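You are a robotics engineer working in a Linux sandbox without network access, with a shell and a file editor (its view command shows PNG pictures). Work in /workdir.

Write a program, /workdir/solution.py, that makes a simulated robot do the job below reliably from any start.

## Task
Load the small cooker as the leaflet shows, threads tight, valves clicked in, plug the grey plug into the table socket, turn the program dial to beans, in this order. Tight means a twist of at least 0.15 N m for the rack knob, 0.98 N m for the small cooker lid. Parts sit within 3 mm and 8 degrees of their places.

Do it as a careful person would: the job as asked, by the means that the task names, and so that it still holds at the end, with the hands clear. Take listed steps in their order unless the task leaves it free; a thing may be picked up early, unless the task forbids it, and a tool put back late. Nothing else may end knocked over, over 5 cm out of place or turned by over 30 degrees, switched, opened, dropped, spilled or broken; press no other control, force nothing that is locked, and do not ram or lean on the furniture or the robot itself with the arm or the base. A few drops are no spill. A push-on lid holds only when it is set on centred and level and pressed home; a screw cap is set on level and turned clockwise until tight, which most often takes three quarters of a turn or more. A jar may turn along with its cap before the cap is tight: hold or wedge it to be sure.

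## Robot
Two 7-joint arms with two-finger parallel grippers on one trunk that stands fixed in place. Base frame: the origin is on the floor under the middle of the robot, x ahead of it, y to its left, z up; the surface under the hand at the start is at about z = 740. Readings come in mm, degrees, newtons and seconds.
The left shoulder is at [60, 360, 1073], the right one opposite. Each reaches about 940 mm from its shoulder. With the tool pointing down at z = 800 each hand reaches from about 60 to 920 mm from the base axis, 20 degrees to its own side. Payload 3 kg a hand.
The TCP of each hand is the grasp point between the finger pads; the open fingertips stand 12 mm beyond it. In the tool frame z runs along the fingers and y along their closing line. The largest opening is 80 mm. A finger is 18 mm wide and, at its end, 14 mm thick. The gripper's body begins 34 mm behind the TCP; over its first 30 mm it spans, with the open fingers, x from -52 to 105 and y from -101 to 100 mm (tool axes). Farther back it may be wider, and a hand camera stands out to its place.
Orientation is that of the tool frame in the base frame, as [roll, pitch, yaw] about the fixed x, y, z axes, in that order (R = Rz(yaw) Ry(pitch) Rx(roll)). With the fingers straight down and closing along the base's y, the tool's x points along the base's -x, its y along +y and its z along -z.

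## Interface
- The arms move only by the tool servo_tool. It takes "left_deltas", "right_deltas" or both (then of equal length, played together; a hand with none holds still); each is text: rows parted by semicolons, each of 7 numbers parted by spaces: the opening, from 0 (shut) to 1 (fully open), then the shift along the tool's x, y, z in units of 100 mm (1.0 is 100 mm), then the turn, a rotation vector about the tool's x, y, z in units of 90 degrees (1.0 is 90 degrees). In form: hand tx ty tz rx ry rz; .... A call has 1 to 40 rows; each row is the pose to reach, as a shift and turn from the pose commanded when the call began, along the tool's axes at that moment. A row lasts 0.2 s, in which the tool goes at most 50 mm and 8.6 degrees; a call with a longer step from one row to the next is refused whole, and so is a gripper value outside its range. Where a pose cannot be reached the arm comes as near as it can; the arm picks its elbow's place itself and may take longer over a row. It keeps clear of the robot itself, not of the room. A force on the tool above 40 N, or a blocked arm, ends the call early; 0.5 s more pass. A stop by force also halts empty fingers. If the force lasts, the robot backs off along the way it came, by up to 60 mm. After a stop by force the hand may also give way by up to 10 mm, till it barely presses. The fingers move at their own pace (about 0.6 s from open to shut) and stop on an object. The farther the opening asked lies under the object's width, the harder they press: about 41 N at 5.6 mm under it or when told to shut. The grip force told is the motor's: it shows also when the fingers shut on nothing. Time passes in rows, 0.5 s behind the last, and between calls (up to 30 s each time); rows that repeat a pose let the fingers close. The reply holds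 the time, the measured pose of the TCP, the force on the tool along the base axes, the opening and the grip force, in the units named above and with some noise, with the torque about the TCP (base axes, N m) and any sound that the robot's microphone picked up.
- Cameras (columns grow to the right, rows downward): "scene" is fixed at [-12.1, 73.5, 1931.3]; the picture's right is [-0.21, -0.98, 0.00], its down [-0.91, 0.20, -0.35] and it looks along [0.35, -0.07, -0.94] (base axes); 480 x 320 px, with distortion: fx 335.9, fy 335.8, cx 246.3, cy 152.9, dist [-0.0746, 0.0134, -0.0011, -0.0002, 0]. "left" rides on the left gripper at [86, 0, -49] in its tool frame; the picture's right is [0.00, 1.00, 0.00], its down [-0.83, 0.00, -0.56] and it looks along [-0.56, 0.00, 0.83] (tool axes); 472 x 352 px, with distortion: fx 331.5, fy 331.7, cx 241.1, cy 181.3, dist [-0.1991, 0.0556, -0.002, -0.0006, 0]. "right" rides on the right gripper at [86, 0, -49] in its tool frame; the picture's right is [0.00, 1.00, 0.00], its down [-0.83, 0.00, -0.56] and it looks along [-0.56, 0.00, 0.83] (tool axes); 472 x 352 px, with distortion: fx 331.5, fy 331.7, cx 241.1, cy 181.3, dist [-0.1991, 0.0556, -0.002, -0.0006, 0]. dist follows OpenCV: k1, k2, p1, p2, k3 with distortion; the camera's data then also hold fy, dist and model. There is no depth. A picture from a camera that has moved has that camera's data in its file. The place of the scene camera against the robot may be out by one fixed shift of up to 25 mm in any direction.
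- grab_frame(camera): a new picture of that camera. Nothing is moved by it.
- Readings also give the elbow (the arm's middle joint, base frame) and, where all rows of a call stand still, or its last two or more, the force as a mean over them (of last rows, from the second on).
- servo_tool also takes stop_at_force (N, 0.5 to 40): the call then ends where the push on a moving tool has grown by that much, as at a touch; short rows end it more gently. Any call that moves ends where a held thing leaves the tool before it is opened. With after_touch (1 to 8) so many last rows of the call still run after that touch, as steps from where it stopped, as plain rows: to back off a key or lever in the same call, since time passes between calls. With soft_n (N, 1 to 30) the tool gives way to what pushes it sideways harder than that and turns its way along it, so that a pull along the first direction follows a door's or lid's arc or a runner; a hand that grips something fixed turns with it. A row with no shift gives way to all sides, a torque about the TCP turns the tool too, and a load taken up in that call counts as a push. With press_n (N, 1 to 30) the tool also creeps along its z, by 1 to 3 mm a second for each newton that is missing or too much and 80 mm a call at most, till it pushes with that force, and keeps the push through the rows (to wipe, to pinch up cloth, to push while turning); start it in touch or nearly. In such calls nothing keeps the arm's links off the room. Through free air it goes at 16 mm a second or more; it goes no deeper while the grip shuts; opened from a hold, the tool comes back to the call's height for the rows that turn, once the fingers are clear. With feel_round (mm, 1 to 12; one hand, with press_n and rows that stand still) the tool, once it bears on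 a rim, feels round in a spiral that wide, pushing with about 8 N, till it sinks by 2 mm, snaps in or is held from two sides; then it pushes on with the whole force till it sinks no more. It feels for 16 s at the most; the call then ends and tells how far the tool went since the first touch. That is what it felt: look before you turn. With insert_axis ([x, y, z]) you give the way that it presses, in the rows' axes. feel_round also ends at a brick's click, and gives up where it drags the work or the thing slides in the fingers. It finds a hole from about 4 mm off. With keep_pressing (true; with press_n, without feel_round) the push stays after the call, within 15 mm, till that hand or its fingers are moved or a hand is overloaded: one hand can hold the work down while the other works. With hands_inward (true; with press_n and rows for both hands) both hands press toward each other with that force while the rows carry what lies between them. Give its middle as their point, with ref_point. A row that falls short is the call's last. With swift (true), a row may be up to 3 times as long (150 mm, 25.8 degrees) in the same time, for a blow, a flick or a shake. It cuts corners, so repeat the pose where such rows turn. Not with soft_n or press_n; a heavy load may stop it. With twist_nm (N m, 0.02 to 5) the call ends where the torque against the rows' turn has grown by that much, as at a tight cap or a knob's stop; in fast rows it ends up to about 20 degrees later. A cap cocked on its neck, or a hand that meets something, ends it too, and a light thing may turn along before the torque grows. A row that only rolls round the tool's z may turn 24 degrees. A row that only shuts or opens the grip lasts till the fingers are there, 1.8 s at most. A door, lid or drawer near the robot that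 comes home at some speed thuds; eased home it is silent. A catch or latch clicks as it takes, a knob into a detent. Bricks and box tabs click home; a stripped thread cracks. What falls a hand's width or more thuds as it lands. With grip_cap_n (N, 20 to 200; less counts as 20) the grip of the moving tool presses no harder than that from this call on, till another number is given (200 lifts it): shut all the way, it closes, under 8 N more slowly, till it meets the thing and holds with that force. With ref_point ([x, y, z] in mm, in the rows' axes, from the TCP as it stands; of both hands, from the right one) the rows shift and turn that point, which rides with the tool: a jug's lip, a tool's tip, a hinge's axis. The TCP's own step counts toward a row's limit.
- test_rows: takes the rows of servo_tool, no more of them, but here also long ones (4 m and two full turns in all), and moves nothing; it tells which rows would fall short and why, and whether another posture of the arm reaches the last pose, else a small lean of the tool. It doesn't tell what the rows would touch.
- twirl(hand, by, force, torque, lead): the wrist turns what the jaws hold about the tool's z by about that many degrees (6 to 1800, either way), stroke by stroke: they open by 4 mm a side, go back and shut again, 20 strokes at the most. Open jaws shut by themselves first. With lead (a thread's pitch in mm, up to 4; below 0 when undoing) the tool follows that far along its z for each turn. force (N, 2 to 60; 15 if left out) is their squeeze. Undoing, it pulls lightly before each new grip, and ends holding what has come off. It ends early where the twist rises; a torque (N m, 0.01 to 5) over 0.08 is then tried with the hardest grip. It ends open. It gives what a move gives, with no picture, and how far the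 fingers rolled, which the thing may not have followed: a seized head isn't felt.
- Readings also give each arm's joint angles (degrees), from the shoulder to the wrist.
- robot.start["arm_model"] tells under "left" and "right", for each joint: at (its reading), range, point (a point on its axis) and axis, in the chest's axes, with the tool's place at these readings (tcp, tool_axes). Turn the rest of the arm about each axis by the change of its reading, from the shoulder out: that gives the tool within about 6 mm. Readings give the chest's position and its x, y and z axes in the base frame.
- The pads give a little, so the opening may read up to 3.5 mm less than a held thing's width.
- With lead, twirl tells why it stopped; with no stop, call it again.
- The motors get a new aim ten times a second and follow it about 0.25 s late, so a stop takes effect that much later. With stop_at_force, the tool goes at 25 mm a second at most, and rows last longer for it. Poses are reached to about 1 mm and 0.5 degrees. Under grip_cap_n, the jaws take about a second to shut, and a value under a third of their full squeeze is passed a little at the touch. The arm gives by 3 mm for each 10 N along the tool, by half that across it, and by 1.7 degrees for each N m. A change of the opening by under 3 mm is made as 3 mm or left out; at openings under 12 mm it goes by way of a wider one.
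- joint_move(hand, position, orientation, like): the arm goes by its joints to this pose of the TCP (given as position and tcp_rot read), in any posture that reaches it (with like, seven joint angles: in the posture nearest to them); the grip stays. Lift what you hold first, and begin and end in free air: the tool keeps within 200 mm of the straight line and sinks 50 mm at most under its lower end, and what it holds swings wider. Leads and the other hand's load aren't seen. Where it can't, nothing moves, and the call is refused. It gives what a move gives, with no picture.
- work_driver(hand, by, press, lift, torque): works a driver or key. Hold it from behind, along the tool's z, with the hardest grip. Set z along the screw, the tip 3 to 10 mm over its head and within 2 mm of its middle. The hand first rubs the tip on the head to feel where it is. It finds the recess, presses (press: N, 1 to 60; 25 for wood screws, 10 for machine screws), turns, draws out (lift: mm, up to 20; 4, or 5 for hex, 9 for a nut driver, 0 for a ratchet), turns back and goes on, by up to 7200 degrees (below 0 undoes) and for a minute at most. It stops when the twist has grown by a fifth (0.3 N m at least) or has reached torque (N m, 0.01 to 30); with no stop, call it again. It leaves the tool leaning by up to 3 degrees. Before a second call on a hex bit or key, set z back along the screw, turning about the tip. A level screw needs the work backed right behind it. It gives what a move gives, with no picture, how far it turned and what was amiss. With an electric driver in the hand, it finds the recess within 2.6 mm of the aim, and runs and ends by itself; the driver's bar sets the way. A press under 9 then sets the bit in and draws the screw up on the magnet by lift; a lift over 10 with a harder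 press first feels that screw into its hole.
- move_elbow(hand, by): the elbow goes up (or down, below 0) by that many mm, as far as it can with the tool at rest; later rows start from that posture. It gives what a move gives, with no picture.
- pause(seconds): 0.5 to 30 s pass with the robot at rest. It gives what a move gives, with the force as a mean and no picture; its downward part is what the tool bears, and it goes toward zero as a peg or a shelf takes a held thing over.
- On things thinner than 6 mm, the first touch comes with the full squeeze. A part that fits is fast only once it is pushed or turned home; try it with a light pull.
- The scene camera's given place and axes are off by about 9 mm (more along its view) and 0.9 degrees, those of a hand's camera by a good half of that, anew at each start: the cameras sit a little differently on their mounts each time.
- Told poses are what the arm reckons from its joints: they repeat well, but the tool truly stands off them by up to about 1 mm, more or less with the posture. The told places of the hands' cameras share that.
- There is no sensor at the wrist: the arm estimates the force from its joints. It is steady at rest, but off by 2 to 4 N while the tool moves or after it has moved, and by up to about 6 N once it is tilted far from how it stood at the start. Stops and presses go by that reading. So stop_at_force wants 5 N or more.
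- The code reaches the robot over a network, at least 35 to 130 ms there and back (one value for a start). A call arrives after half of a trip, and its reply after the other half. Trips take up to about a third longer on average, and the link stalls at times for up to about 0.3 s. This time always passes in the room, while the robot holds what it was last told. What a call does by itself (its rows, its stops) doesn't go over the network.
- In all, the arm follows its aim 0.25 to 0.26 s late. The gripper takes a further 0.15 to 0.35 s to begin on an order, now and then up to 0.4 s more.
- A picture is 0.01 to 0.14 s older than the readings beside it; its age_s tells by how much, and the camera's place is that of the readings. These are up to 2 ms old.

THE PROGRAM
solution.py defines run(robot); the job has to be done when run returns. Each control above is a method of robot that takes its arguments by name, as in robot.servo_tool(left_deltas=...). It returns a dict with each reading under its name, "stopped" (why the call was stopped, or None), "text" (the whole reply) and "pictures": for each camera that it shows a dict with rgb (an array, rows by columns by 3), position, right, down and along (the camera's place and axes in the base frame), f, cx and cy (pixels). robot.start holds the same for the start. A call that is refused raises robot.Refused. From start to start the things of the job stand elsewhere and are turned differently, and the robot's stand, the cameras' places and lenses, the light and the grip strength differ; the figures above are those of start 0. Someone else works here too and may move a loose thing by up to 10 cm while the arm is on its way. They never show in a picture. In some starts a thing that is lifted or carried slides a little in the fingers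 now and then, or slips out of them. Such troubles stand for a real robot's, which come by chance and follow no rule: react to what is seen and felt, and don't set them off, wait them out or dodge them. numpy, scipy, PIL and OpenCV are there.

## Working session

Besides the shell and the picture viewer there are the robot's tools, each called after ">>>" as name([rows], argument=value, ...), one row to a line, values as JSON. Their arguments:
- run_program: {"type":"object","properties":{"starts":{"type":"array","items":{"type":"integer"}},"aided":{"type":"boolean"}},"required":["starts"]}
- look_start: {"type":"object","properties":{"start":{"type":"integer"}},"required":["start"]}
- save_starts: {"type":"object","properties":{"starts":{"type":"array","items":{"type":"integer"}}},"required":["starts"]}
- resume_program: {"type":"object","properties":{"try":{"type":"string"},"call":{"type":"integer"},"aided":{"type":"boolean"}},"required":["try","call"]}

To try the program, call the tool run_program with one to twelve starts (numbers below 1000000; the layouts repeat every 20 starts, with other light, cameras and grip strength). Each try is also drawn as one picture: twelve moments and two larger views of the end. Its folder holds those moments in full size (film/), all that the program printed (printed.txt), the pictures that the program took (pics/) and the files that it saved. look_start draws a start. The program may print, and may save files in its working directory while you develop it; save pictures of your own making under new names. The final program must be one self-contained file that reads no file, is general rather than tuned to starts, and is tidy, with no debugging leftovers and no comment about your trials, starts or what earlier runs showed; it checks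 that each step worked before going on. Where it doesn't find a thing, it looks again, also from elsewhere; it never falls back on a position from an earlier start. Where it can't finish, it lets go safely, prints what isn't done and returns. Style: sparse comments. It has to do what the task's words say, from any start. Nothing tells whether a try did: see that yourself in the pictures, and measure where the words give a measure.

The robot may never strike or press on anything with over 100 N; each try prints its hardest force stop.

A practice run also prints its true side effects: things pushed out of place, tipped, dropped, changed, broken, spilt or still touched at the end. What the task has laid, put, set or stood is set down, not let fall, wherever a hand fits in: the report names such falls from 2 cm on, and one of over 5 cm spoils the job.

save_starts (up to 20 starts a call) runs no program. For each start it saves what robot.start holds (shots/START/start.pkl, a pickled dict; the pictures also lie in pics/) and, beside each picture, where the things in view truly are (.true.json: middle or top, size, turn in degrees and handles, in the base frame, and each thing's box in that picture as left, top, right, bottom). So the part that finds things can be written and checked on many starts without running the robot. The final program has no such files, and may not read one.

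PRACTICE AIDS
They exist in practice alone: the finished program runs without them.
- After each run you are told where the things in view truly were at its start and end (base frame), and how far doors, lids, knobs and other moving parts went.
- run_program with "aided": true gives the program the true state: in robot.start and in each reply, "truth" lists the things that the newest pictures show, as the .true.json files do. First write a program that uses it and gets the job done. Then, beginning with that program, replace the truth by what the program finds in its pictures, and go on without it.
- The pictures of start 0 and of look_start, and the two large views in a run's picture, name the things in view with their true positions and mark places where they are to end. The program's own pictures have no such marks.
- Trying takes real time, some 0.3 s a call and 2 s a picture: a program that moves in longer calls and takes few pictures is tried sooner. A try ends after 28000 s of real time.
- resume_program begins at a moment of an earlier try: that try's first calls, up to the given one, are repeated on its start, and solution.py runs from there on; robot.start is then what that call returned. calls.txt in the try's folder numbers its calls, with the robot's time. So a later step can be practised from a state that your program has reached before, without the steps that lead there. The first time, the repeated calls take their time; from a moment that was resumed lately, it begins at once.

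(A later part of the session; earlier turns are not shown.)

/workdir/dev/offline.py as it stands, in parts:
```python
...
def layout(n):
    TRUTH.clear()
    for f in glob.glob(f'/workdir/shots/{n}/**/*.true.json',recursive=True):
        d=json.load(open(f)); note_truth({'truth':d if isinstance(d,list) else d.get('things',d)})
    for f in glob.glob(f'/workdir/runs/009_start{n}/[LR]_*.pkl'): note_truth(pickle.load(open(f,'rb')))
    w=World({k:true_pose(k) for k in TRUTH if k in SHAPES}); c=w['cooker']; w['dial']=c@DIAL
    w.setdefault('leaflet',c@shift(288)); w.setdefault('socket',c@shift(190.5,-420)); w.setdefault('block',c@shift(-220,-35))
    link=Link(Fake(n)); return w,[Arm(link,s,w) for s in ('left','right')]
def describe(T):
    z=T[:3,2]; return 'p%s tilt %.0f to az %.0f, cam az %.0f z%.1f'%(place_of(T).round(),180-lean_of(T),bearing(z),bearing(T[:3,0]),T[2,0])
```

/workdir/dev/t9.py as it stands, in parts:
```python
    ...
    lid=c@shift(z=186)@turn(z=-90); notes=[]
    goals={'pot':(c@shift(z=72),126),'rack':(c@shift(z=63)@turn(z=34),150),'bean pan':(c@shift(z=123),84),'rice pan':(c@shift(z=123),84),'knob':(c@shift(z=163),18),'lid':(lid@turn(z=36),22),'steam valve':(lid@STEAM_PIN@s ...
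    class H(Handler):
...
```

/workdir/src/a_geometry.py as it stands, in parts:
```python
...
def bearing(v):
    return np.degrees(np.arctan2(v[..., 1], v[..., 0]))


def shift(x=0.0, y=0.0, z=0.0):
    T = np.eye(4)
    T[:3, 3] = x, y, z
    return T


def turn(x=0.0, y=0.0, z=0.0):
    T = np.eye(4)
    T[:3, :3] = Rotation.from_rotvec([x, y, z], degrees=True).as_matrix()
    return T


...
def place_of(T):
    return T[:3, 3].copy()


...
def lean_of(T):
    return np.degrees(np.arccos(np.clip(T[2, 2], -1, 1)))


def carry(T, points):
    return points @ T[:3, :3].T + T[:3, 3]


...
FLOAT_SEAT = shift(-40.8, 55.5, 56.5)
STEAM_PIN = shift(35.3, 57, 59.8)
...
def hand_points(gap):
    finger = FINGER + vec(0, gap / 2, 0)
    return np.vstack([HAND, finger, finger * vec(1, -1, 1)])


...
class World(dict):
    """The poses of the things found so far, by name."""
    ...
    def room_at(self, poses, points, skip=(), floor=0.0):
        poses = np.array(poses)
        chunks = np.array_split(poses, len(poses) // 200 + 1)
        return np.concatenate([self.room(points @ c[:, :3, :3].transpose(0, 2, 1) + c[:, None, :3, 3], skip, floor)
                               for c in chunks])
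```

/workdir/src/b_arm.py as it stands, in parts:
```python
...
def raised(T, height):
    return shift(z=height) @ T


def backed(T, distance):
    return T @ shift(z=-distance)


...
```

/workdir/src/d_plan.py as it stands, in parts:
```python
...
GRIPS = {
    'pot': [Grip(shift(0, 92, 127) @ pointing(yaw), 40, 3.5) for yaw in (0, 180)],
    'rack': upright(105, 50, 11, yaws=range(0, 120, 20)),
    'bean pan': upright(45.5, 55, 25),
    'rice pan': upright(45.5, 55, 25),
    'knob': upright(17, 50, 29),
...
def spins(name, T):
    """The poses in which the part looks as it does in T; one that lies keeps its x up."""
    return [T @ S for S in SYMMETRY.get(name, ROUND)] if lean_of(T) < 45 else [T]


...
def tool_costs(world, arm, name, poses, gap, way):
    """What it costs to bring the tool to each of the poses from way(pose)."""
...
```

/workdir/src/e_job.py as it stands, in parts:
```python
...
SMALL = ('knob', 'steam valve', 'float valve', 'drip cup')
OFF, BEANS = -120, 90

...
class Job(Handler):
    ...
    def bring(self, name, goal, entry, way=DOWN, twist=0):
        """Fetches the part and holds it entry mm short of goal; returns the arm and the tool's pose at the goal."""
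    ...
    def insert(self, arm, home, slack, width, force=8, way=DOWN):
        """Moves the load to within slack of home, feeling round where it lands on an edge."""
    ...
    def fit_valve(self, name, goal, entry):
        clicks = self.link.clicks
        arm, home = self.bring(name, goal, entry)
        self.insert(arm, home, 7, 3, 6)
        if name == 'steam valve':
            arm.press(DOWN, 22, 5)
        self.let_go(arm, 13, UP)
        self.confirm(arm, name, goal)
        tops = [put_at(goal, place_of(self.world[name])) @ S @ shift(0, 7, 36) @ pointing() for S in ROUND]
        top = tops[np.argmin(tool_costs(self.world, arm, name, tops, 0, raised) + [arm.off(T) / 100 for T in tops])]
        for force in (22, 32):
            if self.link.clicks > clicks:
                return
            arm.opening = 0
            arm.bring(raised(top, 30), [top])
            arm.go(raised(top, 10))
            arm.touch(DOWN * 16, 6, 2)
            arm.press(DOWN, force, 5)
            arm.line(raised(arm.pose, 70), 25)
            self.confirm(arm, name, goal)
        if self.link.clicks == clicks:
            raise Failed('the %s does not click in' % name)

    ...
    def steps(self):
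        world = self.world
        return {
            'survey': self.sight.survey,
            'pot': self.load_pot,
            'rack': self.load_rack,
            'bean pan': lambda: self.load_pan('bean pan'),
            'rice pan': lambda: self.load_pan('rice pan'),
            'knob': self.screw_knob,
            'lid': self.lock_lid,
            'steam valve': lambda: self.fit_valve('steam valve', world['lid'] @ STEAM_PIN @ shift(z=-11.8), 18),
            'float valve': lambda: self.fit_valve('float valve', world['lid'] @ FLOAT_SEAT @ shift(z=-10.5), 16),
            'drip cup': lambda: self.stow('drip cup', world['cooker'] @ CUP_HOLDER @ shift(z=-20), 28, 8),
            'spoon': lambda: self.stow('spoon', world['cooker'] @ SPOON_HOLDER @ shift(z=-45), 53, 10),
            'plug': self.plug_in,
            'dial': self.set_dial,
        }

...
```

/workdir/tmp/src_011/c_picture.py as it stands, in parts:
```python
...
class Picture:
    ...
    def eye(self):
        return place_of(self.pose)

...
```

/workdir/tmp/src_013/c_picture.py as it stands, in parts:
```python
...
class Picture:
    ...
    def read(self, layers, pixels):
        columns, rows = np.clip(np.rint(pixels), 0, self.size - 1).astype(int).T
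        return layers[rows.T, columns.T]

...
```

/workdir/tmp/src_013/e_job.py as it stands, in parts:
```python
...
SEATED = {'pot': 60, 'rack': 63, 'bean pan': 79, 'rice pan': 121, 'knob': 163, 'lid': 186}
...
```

```bash
cd /workdir && cat src/c_sight.py src/c_watch.py dev/hooks.py dev/offline.py dev/build.sh dev/lg.sh
```

```text
class Habit:
    """How to look for a thing on the table: the agreement that makes it sure, a ring on which its colour shows,
    the step of the search, the poses in which it may rest and the headings to try once its place is known."""

    def __init__(self, sure, colour, radius, height, pitch, rests=(np.eye(4),), spins=()):
        self.sure, self.colour, self.ring = sure, COLOURS.index(colour), ring(radius, height, 12 if radius else 1)
        self.pitch, self.rests, self.spins = pitch, rests, spins


def ring(radius, height, count):
    a = np.linspace(0, 2 * np.pi, count, endpoint=False)
    return np.c_[radius * np.cos(a), radius * np.sin(a), height + 0 * a]


def on_side(height, middle):
    return shift(z=height) @ turn(y=-90) @ shift(z=-middle)


def headed(headings, rest=np.eye(4)):
    return [turn(z=heading) @ rest for heading in headings]


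HABITS = {
    'cooker': Habit(.35, 'dark', 106, 185, 9, spins=range(0, 360, 5)),
    'leaflet': Habit(.45, 'plain', 20, 200, 10, headed((-8, 0, 8), shift(70))),
    'pot': Habit(.45, 'plain', 95, 140, 8),
    'lid': Habit(.42, 'dark', 95, 40, 8, spins=range(0, 360, 5)),
    'bean pan': Habit(.42, 'blue', 80, 38, 7),
    'rice pan': Habit(.42, 'yellow', 80, 38, 7),
    'rack': Habit(.42, 'plain', 66, 15, 6, spins=range(0, 120, 6)),
    'socket': Habit(.35, 'white', 0, 47, 6, headed((-20, 0, 20))),
    'spoon': Habit(.5, 'white', 12, 7, 7, headed(range(0, 360, 9), on_side(6.7, 32))),
    'block': Habit(.5, 'wood', 10, 15, 4, headed(range(0, 90, 18))),
    'plug': Habit(.37, 'plain', 6, 16, 4, headed(range(0, 360, 20), shift(14))),
    'knob': Habit(.45, 'red', 6, 14, 4),
    'drip cup': Habit(.5, 'plain', 5, 26, 4, headed(range(0, 180, 18))),
    'steam valve': Habit(.34, 'grey', 6, 14, 4),
    'float valve': Habit(.3, 'red', 0, 7, 3, headed(range(0, 360, 24), on_side(6.5, 17))),
}
GLIMPSE = .12  # the least share of a thing's edges that a picture has to show
# How far a fit may shift and turn a thing.
FLAT, AFLOAT, SETTLED = (8, 8, 0, 0, 0, 10), (8, 8, 8, 0, 0, 10), (1, 1, 0, 0, 0, 2)


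def table_grid(pitch, near=None):
    low, high = (vec(100, -900), vec(1200, 900)) if near is None else (near[:2] - 135, near[:2] + 135)
    x, y = np.meshgrid(*(np.arange(a, b, pitch) for a, b in zip(low, high)))
    return np.dstack([x, y, np.full(x.shape, TABLE)])


def table_outline(pictures):
    """The straight edges round the green top, as rows of an outward normal and an offset."""
    grid, green = table_grid(8), 0
    for picture in pictures:
        pixels, inside = picture.project(grid)
        green = np.maximum(green, picture.read(picture.paints[..., -1], pixels) * inside)
    green = cv2.morphologyEx((green > .6).astype(np.uint8), cv2.MORPH_OPEN, np.ones((5, 5)))
    count, labels = cv2.connectedComponents(green)
    if count < 2:
        raise Failed('the table was not found')
    return ConvexHull(grid[labels == np.bincount(labels[green > 0]).argmax()][:, :2]).equations


def distinct(rated, count, spacing):
    """The best rated poses that lie apart from each other."""
    chosen = []
    for rate, T in sorted(rated, key=lambda pair: -pair[0]):
        if len(chosen) < count and all(norm(place_of(T) - place_of(other)) > spacing for _, other in chosen):
            chosen.append((rate, T))
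    return chosen


def scan(picture, name, places, world):
    """Rated poses at which the thing may rest on the table, by one picture."""
    habit = HABITS[name]
    pixels, inside = picture.project(places[:, None] + habit.ring)
    paint = picture.read(cv2.dilate(picture.paints[..., habit.colour], np.ones((3, 3))), pixels)
    places = places[(inside.mean(1) > .5) & ((paint * inside).sum(1) > .65 * inside.sum(1))]
    pixels, inside = picture.project(places[:, None] + ring(MODELS[name].size + 15, 0, 12))
    places = places[(picture.read(picture.paints[..., -1], pixels) * inside).sum(1) > 1.5]
    middles = places + habit.ring.mean(0)
    behind = middles + (middles - picture.eye) * habit.ring[0, 2] / (picture.eye[2] - middles[:, 2:])
    places = places[~world.hides(behind, picture.eye)]
    tiles, rated = np.floor(places[:, :2] / 110) @ vec(1, 100), []
    for tile, rest in itertools.product(set(tiles), habit.rests):
        poses = np.tile(rest, ((tiles == tile).sum(), 1, 1))
        poses[:, :3, 3] += places[tiles == tile]
        typical = poses.mean(0)
        edges, spots = picture.facing(name, typical)
        rates = picture.rate(name, edges[::len(edges) // 70 + 1], spots[::len(spots) // 20 + 1], poses,
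                             habit.pitch * picture.scale(place_of(typical)) / 2.2)
        rated += [(rates[i], poses[i]) for i in np.argsort(-rates)[:3] if rates[i] > .05]
    return rated


def agreement(pictures, name, T, world, blur=0.0):
    """How well the pictures agree with the thing standing at T, blurred by so many mm."""
    total = weights = 0
    for picture in pictures:
        edges, spots, share = picture.features(name, T, world)
        if share > GLIMPSE:
            scale = picture.scale(place_of(T))
            total += share ** 2 * scale * picture.rate(name, edges, spots, T[None], blur * scale)[0]
            weights += share ** 2 * scale
    return total / (weights or 1)


def fitted(pictures, name, T, world, reaches, freedom=FLAT, frame=None):
    unknown = Unknown(name, T, freedom, frame)
    adjust([(picture, unknown) for picture in pictures if picture.features(name, T, world)[2] > GLIMPSE], world, reaches)
    return unknown.pose


def respun(pictures, name, T, world):
    """T turned to the heading that the pictures agree with best."""
    return max([T] + [T @ turn(z=a) for a in HABITS[name].spins if a],
               key=lambda other: agreement(pictures, name, other, world, 4))


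def inland(outline, places):
    return -(places[..., :2] @ outline[:, :2].T + outline[:, 2]).max(-1)


def locate(pictures, name, world, outline, near=None, freedom=FLAT):
    """The rate and pose of the best match for the thing on the table."""
    world, habit = world.without(name), HABITS[name]
    places = table_grid(habit.pitch, near)
    places = places[inland(outline, places) > -10]
    rated = [pair for picture in pictures for pair in distinct(scan(picture, name, places, world), 3, 10)]
    rated = [(agreement(pictures, name, T, world, habit.pitch), T) for _, T in distinct(rated, 12, 6)]
    best = 0, None
    for _, T in distinct(rated, 2 if habit.spins else 4, 10):
        T = fitted(pictures, name, T, world, (8, 4), freedom)
        if habit.spins:
            T = respun(pictures, name, T, world)
        T = fitted(pictures, name, T, world, (4, 2), freedom)
        rate = agreement(pictures, name, T, world)
        if rate > best[0] and world.room_at([T], part_points(name), floor=1000)[0] > (-40 if name == 'leaflet' else -5):
            best = rate, T
    return best


def snapped(picture, name, T, world, span, freedom=FLAT):
    """The pose within span of T at which the thing fits the picture best."""
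    edges, spots, _ = picture.features(name, T, world)
    steps = [np.linspace(-span, span, 9) if free else [0] for free in freedom[:3]]
    poses = np.array([shift(*step) @ T for step in itertools.product(*steps)])
    blur = span / 8 * picture.scale(place_of(T))
    best = poses[picture.rate(name, edges, spots[::len(spots) // 30 + 1], poses, blur).argmax()]
    return fitted([picture], name, best, world, (2 + 2 * blur, 3, 2), freedom)


SLIDES = np.array([shift(x, 0, z) @ turn(y=a) for x in range(-8, 9, 2) for z in range(-6, 11, 2) for a in range(-15, 16, 3)])


def slid(picture, name, T, world):
    """The pose to which a held thing, last known at T, has slid or swung between the fingers."""
    pads = picture.tool @ shift(z=3)
    edges, spots, _ = picture.features(name, T, world)
    poses = pads @ SLIDES @ inverse(pads) @ T
    rates = picture.rate(name, edges[::len(edges) // 150 + 1], spots[::len(spots) // 20 + 1], poses, 3)
    return fitted([picture], name, poses[rates.argmax()], world, (6, 3, 2), (3, .3, 3, 0, 3, 0), pads)


def calibrate(pictures, cooker):
    """Finds the cameras' errors from several views of the cooker; returns its pose."""
    empty, cameras = World(), list({picture.camera for picture in pictures})
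    for span in (30, 14, 8):
        seeming = {picture: snapped(picture, 'cooker', cooker, empty, span, AFLOAT) for picture in pictures
                   if picture.features('cooker', cooker, empty)[2] > .4}
        unknown = Unknown('cooker', put_at(cooker, vec(*cooker[:2, 3], TABLE)), (20, 20, 0, 0, 0, 10))
        sightings = [(picture, unknown) for picture in seeming]
        adjust(sightings, empty, (2,), cameras, seeming)
        adjust(sightings, empty, (4, 2), cameras)
        cooker = respun(pictures, 'cooker', unknown.pose, empty)
    return cooker


MOUNT = shift(86, 0, -49) @ turn(y=-34) @ turn(z=90)


def viewing(eye, yaw, slant):
    """The tool's pose that has the camera at eye, looking slant degrees ahead of straight down."""
    T = pointing(yaw, slant - 34)
    return shift(*(eye - place_of(T @ MOUNT))) @ T


def watching(target, distance, yaw, slant):
    return viewing(target - distance * pointing(yaw, slant)[:3, 2], yaw, slant)


def wide_views(s):
    return [viewing(vec(440, 130 * s, 1270), -40 * s, 5), viewing(vec(400, 130 * s, 1250), 10 * s, 30),
            viewing(vec(400, 460 * s, 1250), -10 * s, 33), viewing(vec(440, 460 * s, 1270), 0, 0)]


def middle_of(name, T):
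    return carry(T, MODELS[name].middle)


class Sight:
    """Finds the things with the hands' cameras and keeps the world up to date."""

    def __init__(self, link, arms, world):
        self.link, self.arms, self.world = link, arms, world
        self.cameras = {arm: Camera() for arm in arms}
        self.outline = None

    def look(self, arm):
        shot = self.link.call('grab_frame', camera=arm.side)['pictures'][arm.side]
        return Picture(shot, self.cameras[arm], arm.pose, arm.gap)

    def tour(self, arm, poses):
        """Pictures from those of the poses that the hand gets to."""
        arm.partner.park()
        arm.opening = 80
        return [self.look(arm) for T in poses if arm.travel(T)]

    def arm_for(self, place):
        return self.arms[int(place[1] < 0)]

    def inspect(self, target, distance, count=2, yaws=range(0, 360, 30), slants=(10, 35), arm=None):
        """Pictures of a place from different sides."""
        arm = arm or self.arm_for(target)
        poses = np.array([watching(target, distance, yaw, slant) for yaw in yaws for slant in slants])
        eyes = (poses @ MOUNT)[:, :3, 3]
        costs = arm.chain.best_postures(poses[:, None], self.world)[1] + [arm.off(T) / 60 for T in poses]
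        costs += 1000 * (self.world.room_at(poses, hand_points(80)) < 20)
        costs += [40 * self.world.hides((target + unit(eye - target) * 40)[None], eye)[0] for eye in eyes]
        chosen = distinct([(-cost, T @ MOUNT) for cost, T in zip(costs, poses) if cost < 1000], count, distance / 2)
        return self.tour(arm, [T @ inverse(MOUNT) for _, T in chosen])

    def survey(self):
        """Looks over the table with both hands, works out the cameras' errors on the cooker and finds the things."""
        left, right = self.arms
        pictures = self.tour(left, wide_views(1)) + self.tour(right, wide_views(-1)[::-1])
        cooker = locate(pictures, 'cooker', self.world, table_outline(pictures))[1]
        if cooker is None:
            raise Failed('the cooker was not found')
        self.world['cooker'], place = cooker, place_of(cooker)
        for arm in (right, left):
            pictures += self.tour(arm, [watching(place + vec(-90, 0, 100), 390, 25 * arm.sign, 33),
                                        watching(place + vec(-40, 0, 130), 380, -75 * arm.sign, 30)])
        self.place_cooker(calibrate(pictures, self.world.pop('cooker')))
        if agreement(pictures, 'cooker', self.world['cooker'], self.world) < HABITS['cooker'].sure:
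            del self.world['cooker'], self.world['dial']
            raise Failed('the cooker was not found')
        self.outline = table_outline(pictures)
        found = ['cooker'] + [name for name in list(HABITS)[1:] if self.find(pictures, name)]
        unknowns = [Unknown(name, self.world[name], SETTLED) for name in found if name != 'leaflet']
        adjust([(picture, u) for picture in pictures for u in unknowns], self.world, (3, 2), list(self.cameras.values()))
        self.world.update({u.name: u.pose for u in unknowns})
        self.place_cooker(self.world['cooker'])

    def place_cooker(self, T):
        self.world.update(cooker=T, dial=T @ DIAL)

    def find(self, pictures, name, near=None):
        rate, T = locate(pictures, name, self.world, self.outline, near)
        if rate > HABITS[name].sure:
            self.world[name] = T
        return rate > HABITS[name].sure

    def refit(self, pictures, name, T, freedom=FLAT):
        """Corrects the pose of a thing that should be at T or close by; tells whether it is there."""
        sure = HABITS[name].sure
        settled = fitted(pictures, name, T, self.world, (5, 3, 2), np.minimum(freedom, (1.5, 1.5, 1.5, 0, 0, 3)))
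        rated = [(agreement(pictures, name, settled, self.world) + .08, settled)]
        for picture in pictures:
            if picture.features(name, T, self.world)[2] > GLIMPSE:
                other = fitted(pictures, name, snapped(picture, name, T, self.world, 10, freedom), self.world, (3, 2), freedom)
                rated.append((agreement(pictures, name, other, self.world), other))
        rate, T = max(rated, key=lambda pair: pair[0])
        if rate > sure:
            self.world[name] = T
        return rate > sure

    def follow_up(self, pictures, name):
        """Finds a thing where it was last seen or, if it has been moved, nearby; forgets it otherwise."""
        T = self.world[name]
        if not self.refit(pictures, name, T) and not self.find(pictures, name, middle_of(name, T)):
            del self.world[name]
        return name in self.world

    def review(self, place, names):
        """Looks at a place anew and follows up those of the things that should be near it."""
        pictures = self.inspect(vec(*place[:2], TABLE + 20), 400)
        for name in names:
            if name in self.world and norm(place_of(self.world[name]) - place) < 200:
                self.follow_up(pictures, name)
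        for name in names:
            if name not in self.world:
                self.find(pictures, name, place)

    def search(self, name, near=None):
        """Looks for a thing round the place near, then all over the table and last behind the cooker."""
        cooker, pictures = place_of(self.world['cooker']), []
        rounds = [lambda: self.inspect(vec(*near[:2], TABLE + 20), 400)] if near is not None else []
        for arm in sorted(self.arms, key=lambda arm: near is not None and arm is not self.arm_for(near)):
            rounds.append(lambda arm=arm: self.tour(arm, wide_views(arm.sign)))
        for x, y in [(-160, 0), (-150, 250), (-150, -250), (110, 150), (110, -150)]:
            rounds.append(lambda x=x, y=y: self.inspect(cooker + vec(x, y, 20), 380))
        for take_pictures in rounds:
            pictures = take_pictures()
            if self.find(pictures, name):
                return
        raise Failed('the %s was not found' % name)

    def dial_angle(self, picture):
        """The dial's angle from the upright, clockwise as one faces it."""
        pivot, world = self.world['cooker'] @ DIAL, self.world.without('dial')
        T = max((pivot @ turn(x=a) for a in range(-130, 101, 6)), key=lambda T: agreement([picture], 'dial', T, world, 1.5))
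        T = fitted([picture], 'dial', T, world, (5, 3, 2), (.5, 1, 1, 6, 0, 0), pivot)
        if agreement([picture], 'dial', T, world) < .25:
            raise Failed('the dial could not be read')
        self.world['dial'] = T
        return rotvec_of(inverse(pivot) @ T)[0]


# ---------------- dev hooks (logging only: the truth is written to the log and never used)
import pickle, time, traceback
np.set_printoptions(precision=1, suppress=True, linewidth=200)
NAMES = {'small cooker': 'cooker', 'small inner pot': 'pot', 'pan rack': 'rack', 'rack knob': 'knob', 'small cooker lid': 'lid', 'rice spoon': 'spoon', 'grey plug': 'plug', 'table socket': 'socket', 'pin block': 'block', 'program dial': 'dial'}
TRUTH = {}; LOG = []; NCALL = [0]; DEV = {'step': 'start', 'fresh': set()}
def note_truth(reply):
    for t in reply.get('truth') or []: TRUTH[NAMES.get(t['name'], t['name'])] = t
def true_pose(name):
    t = TRUTH[name]; c = vec(*t['centre']); yaw = t.get('yaw', 0); foot = shift(c[0], c[1], t.get('foot_top_z', [0])[0])
    lying = turn(y=-90)
    if name == 'cooker': return shift(2, 2) @ foot @ turn(z=yaw + 90)
    if name == 'dial': return shift(c[0] + 7, c[1], 827) @ turn(x=t.get('now', 0) - 120)
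    if name in ('leaflet', 'block'): return shift(c[0], c[1], TABLE)
    if name == 'socket': return shift(c[0] - 11.5, c[1], TABLE)
    if name == 'plug': return foot @ turn(z=yaw + 90) @ shift(7.5)
    if name == 'spoon' and t['tilt'] > 60: return shift(*c) @ turn(z=yaw + 90) @ lying @ shift(z=-85)
    if name == 'float valve' and t['tilt'] > 60: return shift(*c) @ turn(z=yaw + 180) @ lying @ shift(z=-12)
    return foot @ turn(z=yaw)
def say(*a):
    print(*a, file=DEV['log'], flush=True)
def versus(name, T):
    if name not in DEV['fresh'] or T is None or name == 'leaflet': return 'at %s yaw %.0f' % (place_of(T), bearing(T[:3, 0])) if T is not None else ''
    t = TRUTH[name]; R = true_pose(name); m = vec(0, 0, {'float valve': 12, 'spoon': 85}.get(name, 0))
    axis = 2 if lean_of(T) > 45 else 0
    return 'at %s err %s yaw %.1f/%.0f tilt %.1f/%s' % (place_of(T), carry(T, m) - carry(R, m), bearing(T[:3, axis]), bearing(R[:3, axis]), lean_of(T), t.get('tilt'))
_call = Link.call
def call(self, control, **a):
    NCALL[0] += 1; side = a.get('hand') or a.get('camera') or ('left' if 'left_deltas' in a else 'right')
    try: r = _call(self, control, **a)
    except Failed as e: say('#%d' % NCALL[0], side[0], e); raise
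    if control == 'grab_frame':
        note_truth(r); DEV['fresh'] = {NAMES.get(t['name'], t['name']) for t in r.get('truth') or []}; DEV['shot'] = r
    elif control == 'test_rows':
        if 'short' in r['text']: say('#%d test' % NCALL[0], side[0], r['text'][r['text'].find('('):][:150])
    else:
        extra = [l for l in r['text'].split('\n') if l and not l.startswith(('left', 'right', 'chest', 'time_s'))]
        say('#%d t%.0f %s %s %s p%s r%s F%s M%s gap %s q%s %s' % (NCALL[0], r['time_s'], control[:6], side[0], {k: v for k, v in a.items() if not k.endswith('deltas') and k not in ('hand', 'position', 'orientation', 'like', 'insert_axis')} or '', r[side + '_position'], r[side + '_tcp_rot'], r[side + '_contact_force'], r[side + '_moment'], r[side + '_finger_gap'], np.round(r[side + '_joint angles']).astype(int).tolist(), ' | '.join(extra)))
    return r
Link.call = call
def hook(cls, name):
    def deco(f):
        old = getattr(cls, name); setattr(cls, name, lambda self, *a, **k: f(old, self, *a, **k))
    return deco
@hook(Sight, 'look')
def _(old, s, arm):
    p = old(s, arm); r = DEV['shot']; p.file = name = '%03d_%s' % (NCALL[0], DEV['step'][:5].strip())
    pickle.dump(dict(pic=r['pictures'][arm.side], pose=arm.pose, gap=arm.gap, truth=r.get('truth'), side=arm.side, world=dict(s.world), error=s.cameras[arm].error.copy(), load=arm.load, in_hand=arm.in_hand), open(name + '.pkl', 'wb'))
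    say('   look', name, arm.side[0]); return p
@hook(Sight, 'survey')
def _(old, s):
    t = time.time(); c = time.process_time(); old(s); DEV['fresh'] = set(TRUTH)
    say('SURVEY real %.0f cpu %.0f' % (time.time() - t, time.process_time() - c), [c.error for c in s.cameras.values()], 'missing', [k for k in HABITS if k not in s.world])
    for k in HABITS:
        if k in s.world: say('   ', k, versus(k, s.world[k]))
    pickle.dump((dict(s.world), s.outline), open('survey.pkl', 'wb'))
@hook(Sight, 'refit')
def _(old, s, pictures, name, T, *a):
    r = old(s, pictures, name, T, *a); F = s.world[name] if r else T
    say('   REFIT', name, r, 'rate %.2f share %.2f moved %s' % (agreement(pictures, name, F, s.world), max([p.features(name, F, s.world)[2] for p in pictures] + [0]), place_of(F) - place_of(T)), versus(name, F)); return r
_locate = locate
def locate(pictures, name, *a, **k):
    r = _locate(pictures, name, *a, **k); say('   LOCATE', name, '%.2f' % r[0], versus(name, r[1]) if DEV['step'] != 'survey' else ''); return r
@hook(Sight, 'search')
def _(old, s, name, near=None):
    say('SEARCH', name, near); old(s, name, near)
@hook(Sight, 'dial_angle')
def _(old, s, p):
    a = old(s, p); say('   DIAL %.1f rate %.2f' % (a, agreement([p], 'dial', s.world['dial'], s.world)), TRUTH.get('dial', {}).get('now')); return a
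_slid = slid
def slid(picture, name, T, world):
    M = _slid(picture, name, T, world); arm = DEV['arm']
    say('   HELD', name, 'rates %.2f %.2f %.2f apart %.1f' % (*(agreement([picture], name, X, world) for X in (arm.load_pose, T, M)), apart(T, M)), '\n      nominal', versus(name, arm.load_pose), '\n      settled', versus(name, T), '\n      moved  ', versus(name, M)); return M
@hook(Handler, 'check_hold')
def _(old, s, arm):
    DEV['arm'] = arm; old(s, arm)
@hook(Handler, 'take')
def _(old, s, name, p):
    say('PLAN', name, p.arm.side, '%.1f' % p.cost, place_of(p.take), place_of(p.leave), round(180 - lean_of(p.take))); r = old(s, name, p)
    if not r: say('TAKE FAILED')
    return r
@hook(Handler, 'recover')
def _(old, s, failure):
    say('FAILURE', type(failure).__name__, failure); print('retry', DEV['step'], failure); old(s, failure)
@hook(Job, 'attempt')
def _(old, s, name, step):
    DEV['step'] = name; say('STEP', name, 'real %.0f cpu %.0f' % (time.time() - DEV['t0'], time.process_time())); old(s, name, step)
def run(robot):
    DEV['log'] = open('log.txt', 'w'); DEV['t0'] = time.time()
    try: Job(robot).run()
    except Exception: say(traceback.format_exc()); raise
    say('END real %.0f cpu %.0f' % (time.time() - DEV['t0'], time.process_time()))
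import os,sys,glob,json,pickle,time
os.chdir('/workdir/tmp')
exec(''.join(open(f).read() for f in sorted(glob.glob('/workdir/src/[a-z]_*.py')))+open('/workdir/dev/hooks.py').read())
class Fake:
    def __init__(s,n):
        s.start=pickle.load(open(f'/workdir/shots/{n}/start.pkl','rb'))
def layout(n):
    TRUTH.clear()
    for f in glob.glob(f'/workdir/shots/{n}/**/*.true.json',recursive=True):
        d=json.load(open(f)); note_truth({'truth':d if isinstance(d,list) else d.get('things',d)})
    for f in glob.glob(f'/workdir/runs/009_start{n}/[LR]_*.pkl'): note_truth(pickle.load(open(f,'rb')))
    w=World({k:true_pose(k) for k in TRUTH if k in SHAPES}); c=w['cooker']; w['dial']=c@DIAL
    w.setdefault('leaflet',c@shift(288)); w.setdefault('socket',c@shift(190.5,-420)); w.setdefault('block',c@shift(-220,-35))
    link=Link(Fake(n)); return w,[Arm(link,s,w) for s in ('left','right')]
def describe(T):
    z=T[:3,2]; return 'p%s tilt %.0f to az %.0f, cam az %.0f z%.1f'%(place_of(T).round(),180-lean_of(T),bearing(z),bearing(T[:3,0]),T[2,0])
#!/bin/bash
cd /workdir; cat src/[a-z]_*.py "$@" > solution.py; python -m py_compile solution.py && wc -l solution.py
#!/bin/bash
sed -e 's/; the commanded pose.*//' -e 's/servo_ //' -e 's/the force on the tool changed by as much as was asked/FORCE/' -e "s/'insert_axis': \[[^]]*\]//" -e 's/, /,/g' -e 's/(\(left\|right\) hand)//' /workdir/runs/$1/log.txt | cut -c1-${2:-300}
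```

```bash
cd /workdir && export OMP_NUM_THREADS=1 OPENBLAS_NUM_THREADS=1 && cat > dev/t14.py <<'EOF'
exec(open('/workdir/dev/offline.py').read())
for n in map(int,sys.argv[1:]):
    w,arms=layout(n); w['robot']=np.eye(4); c=w['cooker']; C=place_of(c)
    if 'float valve' not in w: print(n,'?'); continue
    lid=c@shift(z=186)@turn(z=-90)
    for k in ('pot','rack','bean pan','rice pan','knob'): w[k]=c@shift(z=SEATED[k])
    w['lid']=lid; w['steam valve']=lid@STEAM_PIN@shift(z=-12)
    name='float valve'; g=lid@FLOAT_SEAT@shift(z=-10)
    print(n, w[name].round(2), lean_of(w[name]), len(spins(name,g)))
    for arm,grip in itertools.product(arms,GRIPS[name]):
        takes, leaves = ([T @ grip.tool for T in poses] for poses in (spins(name, w[name]), spins(name,g)))
        print(arm.side, describe(takes[0]), tool_costs(w, arm, name, takes, grip.opening, backed), describe(leaves[0]), tool_costs(w, arm, name, leaves, grip.width + 10, raised))
        print('   ', w.room_at(takes,hand_points(grip.opening),[name],floor=15), w.room_at([backed(takes[0],30)],hand_points(grip.opening),[name]), w.room_at(leaves,hand_points(grip.width+10),[name],floor=15))
EOF
python dev/t14.py 0 1
```

```text
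0 ?
1 [[  0.   -1.   -0.1 335.7]
 [  0.    0.1  -1.   98.9]
 [  1.    0.    0.  747. ]
 [  0.    0.    0.    1. ]] 89.99999999999999 24
left p[333.  77. 756.] tilt 35 to az 82, cam az 82 z0.6 [1025.5] p[596.   8. 994.] tilt 55 to az 90, cam az -90 z-0.8 [1045.8 1025.8 1015.6 1006.8 1006.8 1006.8 1006.8 1006.8 1006.8 1006.8 1006.8 1006.8 1006.8 1017.7 1021.3 1023.3 1029.4 1045.8 1046.7 1052.4 1052.4 1052.4 1050.3 1046.7]
    [-11.3] [-7.8] [-19.8 -11.4  -5.8   0.9   0.9   0.9   0.9   0.9   0.9   0.9   0.9   0.9   0.9  -7.   -9.1 -10.2 -13.1 -19.8 -20.2 -22.2 -22.2 -22.2 -21.5 -20.2]
left p[333.  77. 756.] tilt 25 to az 82, cam az 82 z0.4 [1018.9] p[596.   8. 994.] tilt 65 to az 90, cam az -90 z-0.9 [1054.9 1036.1 1030.7 1014.5 1012.9 1027.4 1046.1 1027.4 1007.6 1007.6 1007.6 1007.6 1007.6 1014.5 1021.  1030.7 1036.6 1054.9 1054.9 1054.9 1054.9 1054.9 1054.9 1054.9]
    [-7.7] [-7.7] [-23.  -16.  -13.7  -5.1  -3.9 -12.2 -20.  -12.2   0.2   0.2   0.2   0.2   0.2  -5.   -8.9 -13.7 -16.2 -23.  -23.  -23.  -23.  -23.  -23.  -23. ]
left p[333.  77. 756.] tilt 28 to az 82, cam az -98 z-0.5 [1018.8] p[596.   8. 994.] tilt 62 to az 90, cam az 90 z0.9 [1020.3 1024.2 1014.4 1011.9 1011.9 1009.6 1016.6 1009.6 1007.4 1007.4 1007.4 1007.4 1007.4 1015.3 1021.8 1023.7 1023.8 1024.8 1021.1 1024.8 1024.5 1024.9 1024.5 1024.5]
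    [-7.7] [-7.5] [ -8.5 -10.6  -5.   -3.2  -3.2  -1.5  -6.4  -1.5   0.4   0.4   0.4   0.4   0.4  -5.5  -9.4 -10.4 -10.4 -10.9  -9.  -10.9 -10.7 -11.  -10.7 -10.8]
left p[333.  77. 756.] tilt 20 to az 82, cam az -98 z-0.3 [1019.] p[596.   8. 994.] tilt 70 to az 90, cam az 90 z0.9 [1025.6 1025.6 1016.5 1018.3 1025.4 1084.4 1104.6 1084.4 1025.4 1007.8 1007.8 1007.8 1007.8 1017.2 1021.7 1024.6 1025.6 1025.6 1025.6 1025.6 1025.6 1025.6 1025.6 1025.6]
    [-7.8] [-7.4] [-11.3 -11.3  -6.3  -7.4 -11.2 -31.9 -37.1 -31.9 -11.2   0.1   0.1   0.1   0.1  -6.7  -9.3 -10.8 -11.3 -11.3 -11.3 -11.3 -11.3 -11.3 -11.3 -11.3]
right p[333.  77. 756.] tilt 35 to az 82, cam az 82 z0.6 [1027.5] p[596.   8. 994.] tilt 55 to az 90, cam az -90 z-0.8 [1046.  1026.  1015.8 1007.1 1007.1 1007.2 1007.2 1007.3 1007.4 1007.4 1007.4 1007.5 1007.5 1018.3 1021.9 1023.9 1029.9 1046.3 1047.1 1052.8 1052.7 1052.7 1050.5 1046.9]
    [-11.3] [-7.8] [-19.8 -11.4  -5.8   0.9   0.9   0.9   0.9   0.9   0.9   0.9   0.9   0.9   0.9  -7.   -9.1 -10.2 -13.1 -19.8 -20.2 -22.2 -22.2 -22.2 -21.5 -20.2]
right p[333.  77. 756.] tilt 25 to az 82, cam az 82 z0.4 [1020.8] p[596.   8. 994.] tilt 65 to az 90, cam az -90 z-0.9 [1055.1 1036.3 1030.9 1014.8 1013.2 1027.7 1046.5 1027.9 1008.1 1008.2 1008.2 1008.2 1008.2 1015.2 1021.7 1031.3 1037.1 1055.4 1055.3 1055.3 1055.2 1055.2 1055.1 1055.1]
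    [-7.7] [-7.7] [-23.  -16.  -13.7  -5.1  -3.9 -12.2 -20.  -12.2   0.2   0.2   0.2   0.2   0.2  -5.   -8.9 -13.7 -16.2 -23.  -23.  -23.  -23.  -23.  -23.  -23. ]
right p[333.  77. 756.] tilt 28 to az 82, cam az -98 z-0.5 [1020.8] p[596.   8. 994.] tilt 62 to az 90, cam az 90 z0.9 [1020.5 1024.4 1014.6 1012.1 1012.2 1009.9 1017.  1010.  1008.  1008.  1008.  1008.1 1008.1 1015.9 1022.4 1024.3 1024.4 1025.3 1021.5 1025.2 1024.8 1025.2 1024.7 1024.7]
    [-7.7] [-7.5] [ -8.5 -10.6  -5.   -3.2  -3.2  -1.5  -6.4  -1.5   0.4   0.4   0.4   0.4   0.4  -5.5  -9.4 -10.4 -10.4 -10.9  -9.  -10.9 -10.7 -11.  -10.7 -10.8]
right p[333.  77. 756.] tilt 20 to az 82, cam az -98 z-0.3 [1020.9] p[596.   8. 994.] tilt 70 to az 90, cam az 90 z0.9 [1025.8 1025.8 1016.7 1018.6 1025.7 1084.7 1105.  1084.9 1026.  1008.4 1008.4 1008.4 1008.4 1017.8 1022.3 1025.2 1026.1 1026.1 1026.  1025.9 1025.9 1025.8 1025.8 1025.8]
    [-7.8] [-7.4] [-11.3 -11.3  -6.3  -7.4 -11.2 -31.9 -37.1 -31.9 -11.2   0.1   0.1   0.1   0.1  -6.7  -9.3 -10.8 -11.3 -11.3 -11.3 -11.3 -11.3 -11.3 -11.3 -11.3]
```

```bash
cd /workdir && export OMP_NUM_THREADS=1 OPENBLAS_NUM_THREADS=1 && cat > dev/t14.py <<'EOF'
exec(open('/workdir/dev/offline.py').read())
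for n in map(int,sys.argv[1:]):
    w,arms=layout(n); w['robot']=np.eye(4); c=w['cooker']; C=place_of(c)
    if 'float valve' not in w: print(n,'?'); continue
    lid=c@shift(z=186)@turn(z=-90)
    for k in ('pot','rack','bean pan','rice pan','knob'): w[k]=c@shift(z=SEATED[k])
    w['lid']=lid; w['steam valve']=lid@STEAM_PIN@shift(z=-12)
    name='float valve'; g=lid@FLOAT_SEAT@shift(z=-6)
    print(n, (place_of(w[name])-C).round(), bearing(w[name][:3,2]).round())
    for grip in GRIPS[name]:
        T=w[name]@grip.tool
        rs={k:World({k:w[k]}).room_at([T],hand_points(grip.opening),floor=1000)[0] for k in w if k!=name}
        rs['table']=carry(T,hand_points(grip.opening))[:,2].min()-740
        print('   ',describe(T),{k:round(v,1) for k,v in rs.items() if v<15}, w.room_at([X@grip.tool for X in spins(name,g)],hand_points(grip.width+10),[name],floor=15).max().round(1))
EOF
python dev/t14.py 0 1 2 3 4 5 6 7 8 9 10 11 12 13 14 15 16 17 18 19 | sed 's/np.float64//g'
```

```text
0 ?
1 [-204.  123.    7.] -98.0
    p[333.  77. 756.] tilt 35 to az 82, cam az 82 z0.6 {'drip cup': (-8.2), 'dial': (-11.3), 'cooker': (-7.9), 'table': (1.3)} 2.0
    p[333.  77. 756.] tilt 25 to az 82, cam az 82 z0.4 {'drip cup': (-2.5), 'dial': (1.3), 'cooker': (-7.7), 'table': (1.6)} 2.8
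    p[333.  77. 756.] tilt 28 to az 82, cam az -98 z-0.5 {'drip cup': (-4.1), 'dial': (-3.1), 'cooker': (-7.7), 'block': (2.4), 'table': (1.5)} 2.5
    p[333.  77. 756.] tilt 20 to az 82, cam az -98 z-0.3 {'drip cup': (0.1), 'dial': (8.7), 'cooker': (-7.8), 'block': (11.1), 'table': (1.9)} 3.4
2 [-167. -183.    7.] 145.0
    p[ 405. -244.  756.] tilt 35 to az -35, cam az -35 z0.6 {'table': (1.3)} 2.0
    p[ 405. -244.  756.] tilt 25 to az -35, cam az -35 z0.4 {'table': (1.6)} 2.8
    p[ 405. -244.  756.] tilt 28 to az -35, cam az 145 z-0.5 {'table': (1.5)} 2.5
    p[ 405. -244.  756.] tilt 20 to az -35, cam az 145 z-0.3 {'table': (1.9)} 3.4
3 [-216.   36.    7.] -123.0
    p[ 262. -106.  756.] tilt 35 to az 57, cam az 57 z0.6 {'block': (5.0), 'table': (1.3)} 2.0
    p[ 262. -106.  756.] tilt 25 to az 57, cam az 57 z0.4 {'block': (7.6), 'table': (1.6)} 2.8
    p[ 262. -106.  756.] tilt 28 to az 57, cam az -123 z-0.5 {'block': (6.8), 'table': (1.5)} 2.5
    p[ 262. -106.  756.] tilt 20 to az 57, cam az -123 z-0.3 {'block': (8.9), 'table': (1.9)} 3.4
4 ?
5 [-253.  -86.    7.] -112.0
    p[ 379. -130.  756.] tilt 35 to az 68, cam az 68 z0.6 {'table': (1.3)} 2.0
    p[ 379. -130.  756.] tilt 25 to az 68, cam az 68 z0.4 {'table': (1.6)} 2.8
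    p[ 379. -130.  756.] tilt 28 to az 68, cam az -112 z-0.5 {'table': (1.5)} 2.5
    p[ 379. -130.  756.] tilt 20 to az 68, cam az -112 z-0.3 {'table': (1.9)} 3.4
6 ?
7 ?
8 [-278. -118.    7.] -37.0
    p[ 230. -155.  756.] tilt 35 to az 143, cam az 143 z0.6 {'drip cup': (-2.2), 'table': (1.3)} 2.0
    p[ 230. -155.  756.] tilt 25 to az 143, cam az 143 z0.4 {'drip cup': (4.0), 'table': (1.6)} 2.8
    p[ 230. -155.  756.] tilt 28 to az 143, cam az -37 z-0.5 {'drip cup': (1.9), 'table': (1.5)} 2.5
    p[ 230. -155.  756.] tilt 20 to az 143, cam az -37 z-0.3 {'drip cup': (7.6), 'table': (1.9)} 3.4
9 ?
10 ?
11 [-50. 242.   7.] 54.0
    p[503. 236. 756.] tilt 35 to az -126, cam az -126 z0.6 {'table': (1.3)} 2.0
    p[503. 236. 756.] tilt 25 to az -126, cam az -126 z0.4 {'table': (1.6)} 2.8
    p[503. 236. 756.] tilt 28 to az -126, cam az 54 z-0.5 {'table': (1.5)} 2.5
    p[503. 236. 756.] tilt 20 to az -126, cam az 54 z-0.3 {'table': (1.9)} 3.4
12 [-210.  156.    7.] -132.0
    p[415. 166. 756.] tilt 35 to az 48, cam az 48 z0.6 {'table': (1.3)} 2.0
    p[415. 166. 756.] tilt 25 to az 48, cam az 48 z0.4 {'table': (1.6)} 2.8
    p[415. 166. 756.] tilt 28 to az 48, cam az -132 z-0.5 {'table': (1.5)} 2.5
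    p[415. 166. 756.] tilt 20 to az 48, cam az -132 z-0.3 {'table': (1.9)} 3.4
13 ?
14 [-280.    1.    7.] 3.0
    p[232. -71. 756.] tilt 35 to az -177, cam az -177 z0.6 {'pot': (0.7), 'lid': (-14.6), 'dial': (4.3), 'cooker': (-10.3), 'block': (5.4), 'table': (1.3)} 2.0
    p[232. -71. 756.] tilt 25 to az -177, cam az -177 z0.4 {'lid': (5.1), 'block': (7.9), 'table': (1.6)} 2.8
    p[232. -71. 756.] tilt 28 to az -177, cam az 3 z-0.5 {'pot': (9.8), 'lid': (-5.2), 'dial': (5.4), 'cooker': (5.2), 'block': (7.2), 'table': (1.5)} 2.5
    p[232. -71. 756.] tilt 20 to az -177, cam az 3 z-0.3 {'dial': (-1.0), 'cooker': (10.0), 'block': (8.7), 'table': (1.9)} 3.4
15 ?
16 [-143.  -75.    7.] -176.0
    p[ 425. -201.  756.] tilt 35 to az 4, cam az 4 z0.6 {'drip cup': (4.1), 'cooker': (4.7), 'table': (1.3)} 2.0
    p[ 425. -201.  756.] tilt 25 to az 4, cam az 4 z0.4 {'cooker': (-6.0), 'table': (1.6)} 2.8
    p[ 425. -201.  756.] tilt 28 to az 4, cam az -176 z-0.5 {'drip cup': (-2.4), 'table': (1.5)} 2.5
    p[ 425. -201.  756.] tilt 20 to az 4, cam az -176 z-0.3 {'drip cup': (-1.8), 'cooker': (13.5), 'table': (1.9)} 3.4
17 ?
18 ?
19 [-170.  -58.    7.] 31.0
    p[439. -21. 756.] tilt 35 to az -149, cam az -149 z0.6 {'pot': (-0.9), 'rack': (-1.4), 'bean pan': (-7.7), 'rice pan': (-8.3), 'knob': (-3.4), 'lid': (-22.1), 'dial': (-7.8), 'cooker': (-19.0), 'table': (1.3)} 2.0
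    p[439. -21. 756.] tilt 25 to az -149, cam az -149 z0.4 {'pot': (-1.3), 'rack': (4.7), 'bean pan': (-8.9), 'rice pan': (-12.0), 'lid': (-20.6), 'dial': (-6.6), 'cooker': (-12.5), 'table': (1.6)} 2.8
    p[439. -21. 756.] tilt 28 to az -149, cam az 31 z-0.5 {'pot': (-1.4), 'rack': (-7.6), 'bean pan': (-11.3), 'rice pan': (-11.8), 'knob': (11.5), 'lid': (-22.1), 'dial': (-8.1), 'cooker': (-28.9), 'table': (1.5)} 2.5
    p[439. -21. 756.] tilt 20 to az -149, cam az 31 z-0.3 {'pot': (-1.2), 'rack': (-7.6), 'bean pan': (-7.8), 'rice pan': (-5.8), 'lid': (-17.2), 'dial': (-11.2), 'cooker': (-29.6), 'table': (1.9)} 3.4
```

```bash
cd /workdir && export OMP_NUM_THREADS=1 OPENBLAS_NUM_THREADS=1 && python - <<'EOF'
p='src/e_job.py'; s=open(p).read()
s=s.replace("""        arm, home = self.bring(name, goal, entry)
        self.insert(arm, home, 7, 3, 6)
        if name == 'steam valve':""","""        arm, home = self.bring(name, raised(goal, 4), entry)
        self.insert(arm, home, 3, 3, 6)
        if name == 'steam valve':""")
s=s.replace("shift(z=-11.8), 18)","shift(z=-11.8), 14)").replace("shift(z=-10.5), 16)","shift(z=-10.5), 12)")
s=s.replace("OFF, BEANS = -120, 90","BEANS = 90")
open(p,'w').write(s)
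p='dev/t9.py'; s=open(p).read()
s=s.replace("FLOAT_SEAT@shift(z=-10),16","FLOAT_SEAT@shift(z=-6.5),12").replace("STEAM_PIN@shift(z=-12),18","STEAM_PIN@shift(z=-8),14")
open(p,'w').write(s)
EOF
(python dev/t9.py 1 2 3 5 8 > tmp/o1.txt &) ; python dev/t9.py 11 12 14 16 19 > tmp/o2.txt; sleep 10; cat tmp/o1.txt tmp/o2.txt; dev/build.sh dev/hooks.py
```

```text
start 1 [540. -24.] l8 l12 l8 l14 r12 r10 r11 l20 r18 r8 r7 25s
   steam valve [-157.  -14.]: None
     aside drip cup left c5 p[351.  31. 774.] tilt 0 to az 10, cam az -170 z-0.0 -> [610. 300. 774.]
   float valve [-204.  123.]: None
     aside float valve left c8 p[334.  86. 756.] tilt 20 to az -98, cam az -98 z0.3 -> [309.  90. 755.]
   drip cup [ 70. 324.]: right c98.7  p[610. 300. 782.] tilt 40 to az -0, cam az 180 z-0.6
     aside drip cup left c3 p[610. 300. 774.] tilt 0 to az -90, cam az 90 z-0.0 -> [490. 270. 774.]
start 2 [590. -74.] l8 l11 l10 l14 r6 r6 r8 l18 r12 r6 r7 7s
start 3 [ 490. -124.] l9 r12 l11 r16 l11 l6 l27 l16 r16 r13 r7 8s
   lid [-145. -315.]: right c64.1  p[ 335. -446.  824.] tilt 0 to az 126, cam az -54 z-0.0
     aside lid right c17 p[ 335. -446.  824.] tilt 20 to az 126, cam az -54 z-0.3 -> [510. 263. 824.]
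   drip cup [-158.   90.]: None
     aside drip cup left c5 p[332. -34. 774.] tilt 0 to az -10, cam az 170 z-0.0 -> [490. 150. 774.]
start 5 [640. -24.] l8 l9 l8 l12 l5 r4 l10 l12 r11 r7 r7 6s
start 11 [540. -24.] l8 r14 l8 l15 l4 r9 r6 l11 r9 r10 r7 11s
   knob [-169.   13.]: None
     aside knob left c12 p[371. -11. 760.] tilt 45 to az -11, cam az -11 z0.7 -> [550. 360. 760.]
   drip cup [-176.  -85.]: None
     aside drip cup right c5 p[ 364. -109.  774.] tilt 0 to az 4, cam az -176 z-0.0 -> [ 490. -300.  774.]
start 12 [640.  26.] l8 l10 l8 l9 l8 r4 l3 l10 r12 r34 r7 7s
start 14 [490. -74.] l8 r12 l11 l10 l6 l5 r9 l19 r15 r11 r7 12s
   rice pan [-210.  505.]: None
     aside rice pan left c13 p[280. 431. 786.] tilt 28 to az -170, cam az -170 z0.5 -> [520. 390. 786.]
   knob [-173.   56.]: None
     aside knob left c7 p[317. -18. 757.] tilt 15 to az -4, cam az 176 z-0.3 -> [520. 210. 757.]
   lid [-125. -336.]: right c47.3  p[ 353. -410.  824.] tilt 0 to az 90, cam az -90 z-0.0
     aside lid left c18 p[ 353. -410.  824.] tilt 20 to az -90, cam az 90 z-0.3 -> [510. 323. 824.]
start 16 [ 590. -124.] l9 r9 l11 l15 l9 r6 r6 l20 r11 r5 r7 7s
start 19 [590.  26.] l8 l12 l8 l11 l5 r5 l5 l16 r11 r10 r7 8s
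   float valve [-170.  -58.]: None
     aside float valve right c13 p[431. -25. 756.] tilt 25 to az 31, cam az -149 z-0.4 -> [ 519. -240.  755.]
1872 solution.py
```

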